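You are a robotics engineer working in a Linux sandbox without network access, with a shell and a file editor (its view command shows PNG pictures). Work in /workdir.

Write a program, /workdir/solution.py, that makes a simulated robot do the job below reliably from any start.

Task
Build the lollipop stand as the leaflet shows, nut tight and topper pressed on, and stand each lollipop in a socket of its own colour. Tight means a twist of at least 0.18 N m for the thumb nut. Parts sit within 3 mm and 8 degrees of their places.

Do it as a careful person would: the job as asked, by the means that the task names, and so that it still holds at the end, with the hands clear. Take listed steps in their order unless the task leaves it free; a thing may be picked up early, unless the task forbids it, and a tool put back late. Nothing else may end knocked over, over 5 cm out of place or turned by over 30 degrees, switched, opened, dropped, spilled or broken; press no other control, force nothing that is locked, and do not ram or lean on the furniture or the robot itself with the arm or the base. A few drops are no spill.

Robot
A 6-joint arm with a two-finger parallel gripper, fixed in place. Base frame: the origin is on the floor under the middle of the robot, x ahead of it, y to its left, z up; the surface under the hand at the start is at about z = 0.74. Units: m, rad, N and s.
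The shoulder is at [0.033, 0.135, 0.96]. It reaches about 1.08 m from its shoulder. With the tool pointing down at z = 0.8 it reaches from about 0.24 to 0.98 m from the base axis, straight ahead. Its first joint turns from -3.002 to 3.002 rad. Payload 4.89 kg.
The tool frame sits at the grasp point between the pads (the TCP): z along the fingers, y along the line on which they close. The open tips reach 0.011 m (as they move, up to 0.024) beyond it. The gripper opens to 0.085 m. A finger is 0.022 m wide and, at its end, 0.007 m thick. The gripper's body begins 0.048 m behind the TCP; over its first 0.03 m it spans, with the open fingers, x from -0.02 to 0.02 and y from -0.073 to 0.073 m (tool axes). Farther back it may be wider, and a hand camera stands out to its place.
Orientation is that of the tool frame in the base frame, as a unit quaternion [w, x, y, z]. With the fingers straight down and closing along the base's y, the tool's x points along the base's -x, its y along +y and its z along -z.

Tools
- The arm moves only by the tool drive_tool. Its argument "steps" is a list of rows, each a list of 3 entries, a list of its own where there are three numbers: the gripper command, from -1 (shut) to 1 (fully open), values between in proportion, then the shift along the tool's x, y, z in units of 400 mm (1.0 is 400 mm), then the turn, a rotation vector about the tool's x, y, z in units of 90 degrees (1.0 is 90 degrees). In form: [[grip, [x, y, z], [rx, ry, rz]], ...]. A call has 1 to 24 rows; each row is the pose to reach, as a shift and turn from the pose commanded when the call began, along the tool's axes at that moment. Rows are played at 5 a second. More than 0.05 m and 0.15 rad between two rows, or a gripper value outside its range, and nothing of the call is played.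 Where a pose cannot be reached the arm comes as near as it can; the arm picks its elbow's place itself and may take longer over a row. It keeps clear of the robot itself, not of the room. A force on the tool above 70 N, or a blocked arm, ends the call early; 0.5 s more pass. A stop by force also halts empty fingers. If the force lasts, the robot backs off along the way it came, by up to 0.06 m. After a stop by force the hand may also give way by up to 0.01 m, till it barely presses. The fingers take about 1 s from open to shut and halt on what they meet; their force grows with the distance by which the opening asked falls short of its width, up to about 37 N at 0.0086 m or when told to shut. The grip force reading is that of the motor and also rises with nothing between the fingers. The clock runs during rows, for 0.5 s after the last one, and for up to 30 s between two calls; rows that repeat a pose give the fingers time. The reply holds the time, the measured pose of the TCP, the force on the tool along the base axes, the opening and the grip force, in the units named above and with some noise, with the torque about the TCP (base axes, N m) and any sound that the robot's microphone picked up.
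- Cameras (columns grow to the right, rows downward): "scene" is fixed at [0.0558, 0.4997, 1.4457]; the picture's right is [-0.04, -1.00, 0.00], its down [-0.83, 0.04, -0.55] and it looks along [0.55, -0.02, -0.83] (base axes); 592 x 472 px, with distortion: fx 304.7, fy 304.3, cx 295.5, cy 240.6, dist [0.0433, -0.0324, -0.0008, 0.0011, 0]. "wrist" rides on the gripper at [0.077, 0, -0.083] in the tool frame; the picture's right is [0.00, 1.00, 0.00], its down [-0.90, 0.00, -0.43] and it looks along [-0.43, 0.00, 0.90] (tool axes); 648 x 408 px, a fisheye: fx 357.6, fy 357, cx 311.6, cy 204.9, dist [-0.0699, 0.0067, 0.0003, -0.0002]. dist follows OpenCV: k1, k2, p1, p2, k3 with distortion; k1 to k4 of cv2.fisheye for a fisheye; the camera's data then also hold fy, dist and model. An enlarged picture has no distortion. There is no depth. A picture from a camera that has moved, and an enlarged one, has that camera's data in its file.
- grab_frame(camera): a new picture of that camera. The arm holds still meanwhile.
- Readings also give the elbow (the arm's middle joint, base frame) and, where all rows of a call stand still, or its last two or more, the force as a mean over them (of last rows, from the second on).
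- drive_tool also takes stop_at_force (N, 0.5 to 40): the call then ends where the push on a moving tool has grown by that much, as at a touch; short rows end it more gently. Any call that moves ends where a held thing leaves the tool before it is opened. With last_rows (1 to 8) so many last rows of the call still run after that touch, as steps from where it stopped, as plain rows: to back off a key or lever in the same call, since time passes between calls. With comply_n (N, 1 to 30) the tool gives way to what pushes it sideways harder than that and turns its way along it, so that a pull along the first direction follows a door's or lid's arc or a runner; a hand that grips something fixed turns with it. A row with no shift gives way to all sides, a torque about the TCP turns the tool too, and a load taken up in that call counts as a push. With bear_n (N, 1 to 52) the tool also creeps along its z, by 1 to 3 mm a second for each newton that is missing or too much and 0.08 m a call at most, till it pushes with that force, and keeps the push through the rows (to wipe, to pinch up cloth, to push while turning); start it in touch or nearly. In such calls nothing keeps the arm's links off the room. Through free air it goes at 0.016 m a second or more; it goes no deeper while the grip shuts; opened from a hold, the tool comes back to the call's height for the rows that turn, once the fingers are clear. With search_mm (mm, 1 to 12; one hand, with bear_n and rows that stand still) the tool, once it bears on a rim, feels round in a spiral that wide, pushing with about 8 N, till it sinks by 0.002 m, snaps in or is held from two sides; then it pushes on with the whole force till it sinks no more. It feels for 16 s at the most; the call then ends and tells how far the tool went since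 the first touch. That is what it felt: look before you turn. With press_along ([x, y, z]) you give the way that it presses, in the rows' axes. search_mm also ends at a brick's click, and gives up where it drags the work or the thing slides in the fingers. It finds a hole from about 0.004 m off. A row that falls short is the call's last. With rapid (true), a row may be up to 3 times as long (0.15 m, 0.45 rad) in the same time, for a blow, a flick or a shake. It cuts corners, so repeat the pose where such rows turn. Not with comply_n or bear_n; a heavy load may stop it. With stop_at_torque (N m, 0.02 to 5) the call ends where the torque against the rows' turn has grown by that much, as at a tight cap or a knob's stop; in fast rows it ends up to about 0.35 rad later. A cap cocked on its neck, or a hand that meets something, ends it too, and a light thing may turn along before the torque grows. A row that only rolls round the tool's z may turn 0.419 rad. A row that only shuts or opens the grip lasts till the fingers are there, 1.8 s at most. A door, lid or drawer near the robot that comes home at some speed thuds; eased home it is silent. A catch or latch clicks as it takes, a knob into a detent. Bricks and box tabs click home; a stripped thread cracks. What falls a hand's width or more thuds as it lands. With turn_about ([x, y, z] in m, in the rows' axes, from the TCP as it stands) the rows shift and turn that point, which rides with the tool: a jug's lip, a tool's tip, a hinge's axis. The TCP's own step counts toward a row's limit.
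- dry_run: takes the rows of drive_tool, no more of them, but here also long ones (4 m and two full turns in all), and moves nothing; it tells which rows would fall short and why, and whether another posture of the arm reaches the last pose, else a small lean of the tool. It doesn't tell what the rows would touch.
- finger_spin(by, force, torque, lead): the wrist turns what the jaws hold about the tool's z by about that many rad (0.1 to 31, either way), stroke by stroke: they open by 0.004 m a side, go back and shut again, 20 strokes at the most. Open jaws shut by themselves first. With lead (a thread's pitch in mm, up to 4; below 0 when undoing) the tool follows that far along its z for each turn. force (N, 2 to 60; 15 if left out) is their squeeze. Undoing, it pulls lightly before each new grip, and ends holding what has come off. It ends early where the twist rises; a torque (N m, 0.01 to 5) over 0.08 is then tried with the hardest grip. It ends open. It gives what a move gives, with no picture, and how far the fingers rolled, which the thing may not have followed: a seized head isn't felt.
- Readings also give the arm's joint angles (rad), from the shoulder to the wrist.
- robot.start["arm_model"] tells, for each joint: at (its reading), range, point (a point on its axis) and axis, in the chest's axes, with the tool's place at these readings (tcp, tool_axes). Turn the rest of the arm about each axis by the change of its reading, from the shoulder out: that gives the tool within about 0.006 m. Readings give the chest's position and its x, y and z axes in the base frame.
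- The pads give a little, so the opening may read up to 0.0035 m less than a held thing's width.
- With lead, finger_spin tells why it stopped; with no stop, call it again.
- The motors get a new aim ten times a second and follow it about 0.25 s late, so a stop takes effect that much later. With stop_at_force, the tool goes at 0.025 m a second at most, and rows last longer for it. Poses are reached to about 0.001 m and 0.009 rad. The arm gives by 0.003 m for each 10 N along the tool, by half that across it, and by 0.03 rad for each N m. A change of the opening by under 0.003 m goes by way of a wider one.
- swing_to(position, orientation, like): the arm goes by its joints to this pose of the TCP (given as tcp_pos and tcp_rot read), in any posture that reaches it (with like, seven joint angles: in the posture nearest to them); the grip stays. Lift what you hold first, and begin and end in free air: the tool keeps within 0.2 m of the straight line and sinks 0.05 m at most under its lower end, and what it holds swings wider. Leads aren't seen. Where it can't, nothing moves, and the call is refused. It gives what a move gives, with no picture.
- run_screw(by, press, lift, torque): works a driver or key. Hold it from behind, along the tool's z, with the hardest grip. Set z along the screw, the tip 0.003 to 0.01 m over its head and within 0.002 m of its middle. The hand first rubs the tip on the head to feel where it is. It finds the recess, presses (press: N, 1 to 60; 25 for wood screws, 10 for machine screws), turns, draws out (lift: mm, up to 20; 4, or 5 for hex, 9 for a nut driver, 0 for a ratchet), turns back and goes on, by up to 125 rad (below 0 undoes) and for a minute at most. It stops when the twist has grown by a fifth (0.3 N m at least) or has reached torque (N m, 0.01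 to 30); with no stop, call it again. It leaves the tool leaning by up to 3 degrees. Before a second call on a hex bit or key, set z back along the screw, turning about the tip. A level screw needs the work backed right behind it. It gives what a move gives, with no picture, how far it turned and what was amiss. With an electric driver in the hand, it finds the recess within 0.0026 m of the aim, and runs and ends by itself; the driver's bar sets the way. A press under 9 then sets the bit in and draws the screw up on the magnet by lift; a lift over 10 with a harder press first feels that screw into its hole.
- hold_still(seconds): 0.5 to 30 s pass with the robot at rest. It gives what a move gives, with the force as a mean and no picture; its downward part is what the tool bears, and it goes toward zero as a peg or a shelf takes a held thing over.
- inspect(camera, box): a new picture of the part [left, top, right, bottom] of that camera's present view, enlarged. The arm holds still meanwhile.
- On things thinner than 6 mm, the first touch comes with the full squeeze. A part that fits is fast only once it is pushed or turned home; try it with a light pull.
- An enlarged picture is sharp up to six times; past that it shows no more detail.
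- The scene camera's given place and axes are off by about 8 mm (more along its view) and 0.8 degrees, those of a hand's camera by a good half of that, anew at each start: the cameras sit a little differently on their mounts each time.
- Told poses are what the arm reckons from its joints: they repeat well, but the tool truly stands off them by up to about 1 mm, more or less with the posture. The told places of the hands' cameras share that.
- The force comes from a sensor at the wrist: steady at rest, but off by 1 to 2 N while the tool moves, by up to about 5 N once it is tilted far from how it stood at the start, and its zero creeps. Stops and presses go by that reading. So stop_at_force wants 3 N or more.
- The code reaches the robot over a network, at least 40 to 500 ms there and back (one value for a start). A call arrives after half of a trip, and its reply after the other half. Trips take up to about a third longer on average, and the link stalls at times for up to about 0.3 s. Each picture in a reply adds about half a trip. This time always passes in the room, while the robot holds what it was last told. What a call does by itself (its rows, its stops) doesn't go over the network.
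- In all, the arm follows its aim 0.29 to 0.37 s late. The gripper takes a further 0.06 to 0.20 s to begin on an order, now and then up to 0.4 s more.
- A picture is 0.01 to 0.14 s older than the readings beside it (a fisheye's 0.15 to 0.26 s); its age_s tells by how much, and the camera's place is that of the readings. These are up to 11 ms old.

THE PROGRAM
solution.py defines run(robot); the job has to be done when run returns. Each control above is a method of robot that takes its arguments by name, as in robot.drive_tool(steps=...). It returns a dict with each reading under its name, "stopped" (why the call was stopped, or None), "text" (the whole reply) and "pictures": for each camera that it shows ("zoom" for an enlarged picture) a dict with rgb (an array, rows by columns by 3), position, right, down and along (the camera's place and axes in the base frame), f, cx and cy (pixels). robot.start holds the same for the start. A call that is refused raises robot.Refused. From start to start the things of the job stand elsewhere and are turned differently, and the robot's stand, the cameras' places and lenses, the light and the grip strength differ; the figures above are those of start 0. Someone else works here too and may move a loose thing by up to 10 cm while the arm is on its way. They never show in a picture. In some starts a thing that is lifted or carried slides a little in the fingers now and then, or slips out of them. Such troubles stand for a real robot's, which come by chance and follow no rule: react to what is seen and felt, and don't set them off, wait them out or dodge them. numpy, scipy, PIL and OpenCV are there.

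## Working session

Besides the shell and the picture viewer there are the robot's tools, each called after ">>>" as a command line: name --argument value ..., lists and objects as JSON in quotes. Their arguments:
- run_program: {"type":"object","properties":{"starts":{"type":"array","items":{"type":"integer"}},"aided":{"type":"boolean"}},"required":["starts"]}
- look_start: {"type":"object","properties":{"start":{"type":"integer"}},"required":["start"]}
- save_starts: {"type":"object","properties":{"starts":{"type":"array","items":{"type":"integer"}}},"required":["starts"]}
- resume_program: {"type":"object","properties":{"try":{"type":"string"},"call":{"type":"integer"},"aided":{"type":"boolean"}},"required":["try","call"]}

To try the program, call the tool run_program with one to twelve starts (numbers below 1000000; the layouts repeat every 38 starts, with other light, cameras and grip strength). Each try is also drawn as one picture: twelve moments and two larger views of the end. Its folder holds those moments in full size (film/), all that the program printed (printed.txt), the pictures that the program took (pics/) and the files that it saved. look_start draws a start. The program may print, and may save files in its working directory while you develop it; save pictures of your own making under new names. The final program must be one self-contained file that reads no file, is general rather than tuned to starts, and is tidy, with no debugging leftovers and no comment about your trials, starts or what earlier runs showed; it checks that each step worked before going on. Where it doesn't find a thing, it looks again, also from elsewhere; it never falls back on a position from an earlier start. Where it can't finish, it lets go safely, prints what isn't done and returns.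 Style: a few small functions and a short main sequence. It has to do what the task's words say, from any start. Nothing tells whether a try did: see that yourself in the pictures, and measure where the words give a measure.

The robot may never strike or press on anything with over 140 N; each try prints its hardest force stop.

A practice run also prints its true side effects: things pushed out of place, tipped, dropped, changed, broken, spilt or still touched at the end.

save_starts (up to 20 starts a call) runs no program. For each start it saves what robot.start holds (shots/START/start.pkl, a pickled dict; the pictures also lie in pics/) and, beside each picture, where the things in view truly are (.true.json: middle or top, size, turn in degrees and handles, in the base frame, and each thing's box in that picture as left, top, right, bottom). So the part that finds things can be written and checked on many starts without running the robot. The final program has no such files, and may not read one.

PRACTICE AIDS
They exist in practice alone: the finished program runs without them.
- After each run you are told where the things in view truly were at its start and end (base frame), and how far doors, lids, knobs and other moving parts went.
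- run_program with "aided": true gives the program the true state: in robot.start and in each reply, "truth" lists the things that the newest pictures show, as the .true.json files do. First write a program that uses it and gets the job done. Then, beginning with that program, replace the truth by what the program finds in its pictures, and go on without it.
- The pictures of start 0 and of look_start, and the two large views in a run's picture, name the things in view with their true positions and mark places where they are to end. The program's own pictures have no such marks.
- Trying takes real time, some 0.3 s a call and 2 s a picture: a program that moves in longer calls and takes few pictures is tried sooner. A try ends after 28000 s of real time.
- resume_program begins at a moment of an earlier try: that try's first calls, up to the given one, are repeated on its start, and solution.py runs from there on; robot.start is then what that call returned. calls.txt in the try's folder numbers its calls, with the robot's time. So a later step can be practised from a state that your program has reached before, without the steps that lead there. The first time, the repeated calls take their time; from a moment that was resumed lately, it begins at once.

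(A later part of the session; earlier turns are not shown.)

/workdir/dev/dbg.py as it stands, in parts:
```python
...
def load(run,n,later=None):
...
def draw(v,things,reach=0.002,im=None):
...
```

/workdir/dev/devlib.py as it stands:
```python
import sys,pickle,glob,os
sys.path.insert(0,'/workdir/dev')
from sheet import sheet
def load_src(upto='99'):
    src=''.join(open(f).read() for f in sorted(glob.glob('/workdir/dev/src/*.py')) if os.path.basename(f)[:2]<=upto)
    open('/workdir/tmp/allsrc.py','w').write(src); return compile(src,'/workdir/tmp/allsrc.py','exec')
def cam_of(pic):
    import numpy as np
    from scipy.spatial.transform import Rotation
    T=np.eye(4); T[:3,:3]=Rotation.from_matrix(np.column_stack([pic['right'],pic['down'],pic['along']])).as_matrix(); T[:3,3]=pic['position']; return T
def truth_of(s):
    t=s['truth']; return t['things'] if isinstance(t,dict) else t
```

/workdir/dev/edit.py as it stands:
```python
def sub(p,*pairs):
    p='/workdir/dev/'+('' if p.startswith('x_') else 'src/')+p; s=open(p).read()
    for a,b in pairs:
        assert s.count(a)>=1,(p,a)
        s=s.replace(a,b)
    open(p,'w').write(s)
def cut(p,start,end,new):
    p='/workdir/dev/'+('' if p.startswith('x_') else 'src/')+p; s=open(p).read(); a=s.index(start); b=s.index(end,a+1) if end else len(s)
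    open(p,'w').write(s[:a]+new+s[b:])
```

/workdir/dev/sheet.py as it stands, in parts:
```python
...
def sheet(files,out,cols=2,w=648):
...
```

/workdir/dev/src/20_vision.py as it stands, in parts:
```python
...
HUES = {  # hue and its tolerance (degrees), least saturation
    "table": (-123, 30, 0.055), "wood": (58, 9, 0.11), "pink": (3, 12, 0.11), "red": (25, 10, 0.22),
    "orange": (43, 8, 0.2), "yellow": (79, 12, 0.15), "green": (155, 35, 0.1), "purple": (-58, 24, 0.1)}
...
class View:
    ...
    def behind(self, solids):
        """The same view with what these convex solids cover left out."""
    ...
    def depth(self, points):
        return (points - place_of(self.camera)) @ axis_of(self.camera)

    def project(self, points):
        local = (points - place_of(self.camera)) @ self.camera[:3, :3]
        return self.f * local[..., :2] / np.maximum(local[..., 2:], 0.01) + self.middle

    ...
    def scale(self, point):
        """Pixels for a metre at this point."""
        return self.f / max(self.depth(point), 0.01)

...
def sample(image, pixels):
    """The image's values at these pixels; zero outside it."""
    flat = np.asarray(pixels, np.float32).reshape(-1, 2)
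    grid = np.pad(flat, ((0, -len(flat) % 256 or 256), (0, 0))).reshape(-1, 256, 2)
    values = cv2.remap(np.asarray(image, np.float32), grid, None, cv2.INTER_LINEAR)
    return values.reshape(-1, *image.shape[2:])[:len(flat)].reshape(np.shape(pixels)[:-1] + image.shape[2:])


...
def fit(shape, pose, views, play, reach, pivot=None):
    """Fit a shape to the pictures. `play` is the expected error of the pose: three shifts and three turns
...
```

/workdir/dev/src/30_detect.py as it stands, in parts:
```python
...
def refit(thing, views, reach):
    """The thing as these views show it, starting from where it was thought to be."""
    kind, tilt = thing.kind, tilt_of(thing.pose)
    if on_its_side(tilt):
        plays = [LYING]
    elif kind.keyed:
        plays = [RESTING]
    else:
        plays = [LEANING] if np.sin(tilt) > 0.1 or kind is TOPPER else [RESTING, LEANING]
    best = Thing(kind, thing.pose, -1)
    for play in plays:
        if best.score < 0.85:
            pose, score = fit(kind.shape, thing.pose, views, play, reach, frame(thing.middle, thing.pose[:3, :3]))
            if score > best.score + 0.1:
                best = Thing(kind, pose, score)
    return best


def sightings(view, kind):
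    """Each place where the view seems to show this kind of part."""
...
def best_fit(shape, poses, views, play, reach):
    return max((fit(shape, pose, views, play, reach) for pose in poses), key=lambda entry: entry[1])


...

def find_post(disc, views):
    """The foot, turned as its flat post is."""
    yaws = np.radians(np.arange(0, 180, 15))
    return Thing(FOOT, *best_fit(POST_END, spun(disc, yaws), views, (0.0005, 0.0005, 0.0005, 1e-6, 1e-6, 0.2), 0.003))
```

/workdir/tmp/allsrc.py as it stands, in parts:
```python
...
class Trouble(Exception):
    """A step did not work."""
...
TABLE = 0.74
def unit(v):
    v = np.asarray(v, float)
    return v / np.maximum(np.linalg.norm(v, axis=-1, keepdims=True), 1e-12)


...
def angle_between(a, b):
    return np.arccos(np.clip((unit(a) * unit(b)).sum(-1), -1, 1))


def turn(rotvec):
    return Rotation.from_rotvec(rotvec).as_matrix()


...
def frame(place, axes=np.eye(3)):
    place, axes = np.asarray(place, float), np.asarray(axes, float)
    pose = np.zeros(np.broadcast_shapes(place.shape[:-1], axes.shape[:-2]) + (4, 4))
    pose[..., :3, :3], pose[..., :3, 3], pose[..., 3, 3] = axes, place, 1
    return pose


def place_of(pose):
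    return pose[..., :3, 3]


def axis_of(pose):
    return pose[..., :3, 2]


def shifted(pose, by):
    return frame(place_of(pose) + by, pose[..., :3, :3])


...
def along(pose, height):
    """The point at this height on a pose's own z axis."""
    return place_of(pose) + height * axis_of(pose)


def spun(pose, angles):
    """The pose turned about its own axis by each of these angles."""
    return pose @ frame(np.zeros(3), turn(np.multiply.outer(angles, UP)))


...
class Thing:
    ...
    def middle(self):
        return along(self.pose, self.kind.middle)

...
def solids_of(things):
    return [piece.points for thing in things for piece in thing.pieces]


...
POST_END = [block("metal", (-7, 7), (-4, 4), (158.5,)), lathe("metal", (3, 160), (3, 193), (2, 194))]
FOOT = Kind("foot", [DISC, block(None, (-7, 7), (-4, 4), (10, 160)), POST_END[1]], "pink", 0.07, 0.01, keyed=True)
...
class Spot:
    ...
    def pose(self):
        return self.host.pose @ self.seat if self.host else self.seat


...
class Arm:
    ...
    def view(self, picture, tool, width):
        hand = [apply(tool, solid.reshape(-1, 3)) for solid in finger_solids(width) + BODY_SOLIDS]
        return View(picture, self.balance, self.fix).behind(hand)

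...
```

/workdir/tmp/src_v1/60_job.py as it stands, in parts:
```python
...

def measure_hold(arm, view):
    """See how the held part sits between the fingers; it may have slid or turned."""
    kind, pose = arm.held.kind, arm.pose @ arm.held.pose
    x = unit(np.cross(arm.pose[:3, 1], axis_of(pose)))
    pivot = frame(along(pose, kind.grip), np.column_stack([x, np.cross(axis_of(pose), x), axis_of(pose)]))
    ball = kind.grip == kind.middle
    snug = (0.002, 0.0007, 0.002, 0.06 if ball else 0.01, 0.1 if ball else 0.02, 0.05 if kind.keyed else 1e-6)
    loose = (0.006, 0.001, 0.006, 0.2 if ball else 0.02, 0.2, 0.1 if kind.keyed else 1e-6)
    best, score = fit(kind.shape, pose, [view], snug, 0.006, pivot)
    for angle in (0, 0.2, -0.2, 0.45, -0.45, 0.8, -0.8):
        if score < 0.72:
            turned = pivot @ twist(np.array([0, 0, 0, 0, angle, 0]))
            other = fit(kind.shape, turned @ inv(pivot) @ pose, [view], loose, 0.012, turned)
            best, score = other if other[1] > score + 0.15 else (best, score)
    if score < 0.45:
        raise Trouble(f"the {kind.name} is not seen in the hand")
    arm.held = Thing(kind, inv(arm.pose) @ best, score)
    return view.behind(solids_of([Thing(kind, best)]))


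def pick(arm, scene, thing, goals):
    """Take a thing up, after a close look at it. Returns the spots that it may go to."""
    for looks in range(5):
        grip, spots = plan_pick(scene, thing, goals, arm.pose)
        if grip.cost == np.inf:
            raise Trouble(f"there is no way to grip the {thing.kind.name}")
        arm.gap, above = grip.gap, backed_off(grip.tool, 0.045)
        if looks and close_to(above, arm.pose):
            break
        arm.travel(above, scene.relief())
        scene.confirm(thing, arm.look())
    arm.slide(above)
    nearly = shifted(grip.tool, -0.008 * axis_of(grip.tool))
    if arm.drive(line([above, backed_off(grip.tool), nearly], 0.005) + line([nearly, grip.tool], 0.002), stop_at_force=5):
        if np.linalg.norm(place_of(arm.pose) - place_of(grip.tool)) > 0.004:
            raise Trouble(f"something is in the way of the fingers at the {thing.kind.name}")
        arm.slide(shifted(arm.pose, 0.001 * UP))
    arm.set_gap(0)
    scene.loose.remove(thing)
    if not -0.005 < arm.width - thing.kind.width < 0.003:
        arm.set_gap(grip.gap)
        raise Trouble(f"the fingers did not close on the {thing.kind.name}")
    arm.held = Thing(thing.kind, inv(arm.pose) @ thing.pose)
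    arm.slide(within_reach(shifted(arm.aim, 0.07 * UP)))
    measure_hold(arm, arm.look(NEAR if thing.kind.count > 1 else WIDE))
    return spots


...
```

```bash
cd /workdir/dev; python3 - <<'E'
from edit import *
sub('30_detect.py',('''                best = Thing(kind, pose, score)
    return best
''','''                best = Thing(kind, pose, score)
    sunk = TABLE + min(kind.rests, key=lambda rest: abs(rest[0] - tilt))[1] - best.middle[2]
    ray = place_of(views[0].camera) - best.middle
    return Thing(kind, shifted(best.pose, max(sunk, 0) * ray / ray[2]), best.score)
'''))
cut('30_detect.py','def find_post(',None,'''def find_post(disc, views):
    """The foot, turned as its flat post is."""
    yaws = np.radians(np.arange(0, 180, 15))
    return Thing(FOOT, *best_fit(POST_END, spun(disc, yaws), views, (0.0005, 0.0005, 0.0005, 1e-6, 1e-6, 0.2), 0.003))


def stick_end(view, pose):
    """The pixel at which a lollipop's stick ends: both of its edges run up to there."""
    spine = along(pose, np.arange(0.05, -0.035, -0.0004)[:, None])
    pixels = view.project(spine)
    across = unit(pixels[-1] - pixels[0])[::-1] * [1, -1] * (view.f / view.depth(spine))[:, None]
    steps = [np.linalg.norm(sample(view.rgb, pixels + 0.0013 * side) - sample(view.rgb, pixels + 0.0028 * side), axis=1)
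             for side in (across, -across)]
    coloured = sum(sample(view.masks[colour], pixels) for colour in HUES if colour != "table")
    evidence = np.minimum(np.divide(steps, 0.15 * view.level), 1).mean(0) * (coloured < 0.5)
    return pixels[np.cumsum(evidence - 0.6).argmax()]


def fit_held(thing, tool, view):
    """A held part as the view shows it; it may have slid, or turned between the pads."""
    kind, ball = thing.kind, thing.kind.grip > 0.05

    def pivot(pose):
        x = unit(np.cross(tool[:3, 1], axis_of(pose)))
        return frame(along(pose, kind.grip), np.column_stack([x, np.cross(axis_of(pose), x), axis_of(pose)]))

    def swung(pose, angles):
        return pivot(pose) @ frame(np.zeros(3), turn(np.outer(angles, [0, 1, 0]))) @ inv(pivot(pose)) @ pose

    snug = (0.002, 0.0007, 0.002, 0.06 if ball else 0.01, 0.1 if ball else 0.02, 0.05 if kind.keyed else 1e-6)
    loose = (0.006, 0.001, 0.006, 0.2 if ball else 0.02, 0.2, 0.1 if kind.keyed else 1e-6)
    best, score = fit(kind.shape, thing.pose, [view], snug, 0.006, pivot(thing.pose))
    for guess in swung(thing.pose, [0, 0.2, -0.2, 0.45, -0.45, 0.8, -0.8]):
        if score < 0.72:
            other = fit(kind.shape, guess, [view], loose, 0.012, pivot(guess))
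            best, score = other if other[1] > score + 0.15 else (best, score)
    if kind.count > 1:
        guesses = swung(best, np.linspace(-0.6, 0.6, 241))
        off = np.linalg.norm(view.project(place_of(guesses)) - stick_end(view, best), axis=1) / view.scale(place_of(best))
        guess = guesses[np.hypot(off / 0.0005, angle_between(axis_of(guesses), axis_of(thing.pose)) / 0.1).argmin()]
        best, score = fit(kind.shape, guess, [view], snug, 0.0015, pivot(guess))
    return Thing(kind, best, score)
''')
cut('60_job.py','def measure_hold(','def pick(','''def measure_hold(arm, view):
    """See how the held part sits between the fingers. Returns the view without that part."""
    seen = fit_held(Thing(arm.held.kind, arm.pose @ arm.held.pose), arm.pose, view)
    if seen.score < 0.5:
        raise Trouble(f"the {seen.kind.name} is not seen in the hand")
    arm.held = Thing(seen.kind, inv(arm.pose) @ seen.pose, seen.score)
    return view.behind(solids_of([seen]))


''')
E
cat > t_tipall.py <<'E'
from dbg import *
import re
def lean(h):
    a=-axis_of(h); return np.degrees([np.arctan2(a[0],a[2]),np.arcsin(a[1])])
rng=np.random.default_rng(0)
for run in sys.argv[1:]:
  for f in sorted(glob.glob(f'/workdir/runs/{run}/shots/*.pkl')):
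    n=int(f[-7:-4]); d=pickle.load(open(f,'rb'))
    if not d['held'] or 'lolli' not in d['held'][0][0]: continue
    arm,sc,v=load(run,n); h0=arm.held; k=h0.kind
    if lean(h0.pose)[0]>62: continue
    out=[]
    for a,sh in ((0,0),(.2,0),(-.2,0),(0,.004),(.1,-.004)):
        c=along(h0.pose,k.grip); p=frame(c+[sh,0,sh],turn([0,a,0]))@frame(-c)@h0.pose
        s=fit_held(Thing(k,arm.pose@p),arm.pose,v); out.append((lean(inv(arm.pose)@s.pose)[0],s.score))
    print(run[-6:],n,k.name[:3],f'{lean(h0.pose)[0]:.1f} ->',*[f'{a:.1f}({s:.2f})' for a,s in out])
E
python3 t_tipall.py 014_start0 014_start5
```

```text
start0 47 gre 50.1 -> 49.8(0.91) 50.1(0.91) 49.8(0.91) 49.7(0.91) 49.7(0.91)
start0 48 gre 50.6 -> 49.3(0.90) 49.3(0.90) 49.3(0.90) 49.3(0.90) 49.3(0.91)
start0 62 gre 30.0 -> 31.9(0.84) 33.6(0.83) 32.1(0.82) 31.7(0.83) 33.5(0.82)
start0 63 gre 30.4 -> 29.6(0.86) 29.5(0.88) 29.5(0.87) 29.6(0.87) 29.6(0.86)
start0 64 gre 34.7 -> 29.6(0.91) 29.6(0.90) 29.6(0.91) 29.5(0.91) 29.6(0.92)
start0 65 gre 34.6 -> 29.5(0.89) 29.5(0.89) 29.5(0.89) 29.6(0.89) 29.7(0.88)
start0 83 gre 29.7 -> 29.7(0.86) 29.7(0.86) 29.7(0.86) 29.7(0.86) 29.6(0.86)
start0 84 gre 30.2 -> 29.9(0.92) 29.9(0.91) 29.9(0.91) 30.0(0.91) 30.0(0.91)
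start0 85 gre 34.8 -> 30.0(0.94) 30.2(0.91) 30.0(0.94) 30.0(0.94) 30.2(0.91)
start5 46 gre 50.1 -> 50.1(0.94) 50.1(0.94) 50.2(0.94) 50.2(0.94) 50.1(0.94)
start5 47 gre 50.7 -> 49.8(0.92) 49.7(0.92) 49.8(0.92) 49.8(0.92) 49.8(0.92)
start5 54 gre 50.0 -> 50.0(0.93) 50.0(0.93) 50.0(0.93) 50.0(0.93) 50.0(0.93)
start5 55 gre 50.9 -> 48.9(0.95) 48.9(0.95) 48.9(0.95) 48.9(0.95) 48.9(0.95)
start5 58 yel 49.9 -> 49.7(0.84) 49.7(0.84) 49.7(0.84) 49.7(0.84) 49.7(0.84)
start5 59 yel 50.3 -> 49.0(0.85) 49.1(0.85) 49.0(0.85) 49.0(0.85) 49.0(0.85)
start5 62 yel 50.0 -> 50.4(0.85) 50.4(0.85) 50.3(0.85) 50.4(0.85) 50.4(0.85)
start5 63 yel 51.1 -> 50.2(0.92) 50.2(0.92) 50.2(0.92) 50.2(0.92) 50.2(0.92)
start5 81 red 28.2 -> 27.8(0.80) 27.8(0.80) 27.7(0.80) 28.3(0.77) 26.9(0.81)
start5 82 red 28.2 -> 26.7(0.69) 26.7(0.72) 26.6(0.71) 26.6(0.70) 26.7(0.71)
start5 83 red 31.4 -> 27.0(0.70) 26.8(0.69) 26.4(0.72) 27.0(0.70) 27.0(0.70)
start5 96 red 50.1 -> 49.8(0.88) 49.9(0.89) 49.9(0.88) 49.9(0.89) 49.8(0.88)
start5 97 red 50.5 -> 49.0(0.76) 49.0(0.77) 49.0(0.76) 49.0(0.77) 49.0(0.76)
```

```bash
cd /workdir/dev; python3 - <<'E'
from dbg import *
ims=[]
for run,n in [('014_start0',62),('014_start5',82),('014_start5',81)]:
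    arm,sc,v=load(run,n); measure_hold(arm,v); t=Thing(arm.held.kind,arm.pose@arm.held.pose)
    im=draw(v,[t]); cv2.circle(im,tuple(stick_end(v,t.pose).astype(int)),4,(255,0,255),1); ims.append(im[180:,200:450])
sheet(ims,'/workdir/tmp/a.png',3,380)
E
```

```text
(no output)
```

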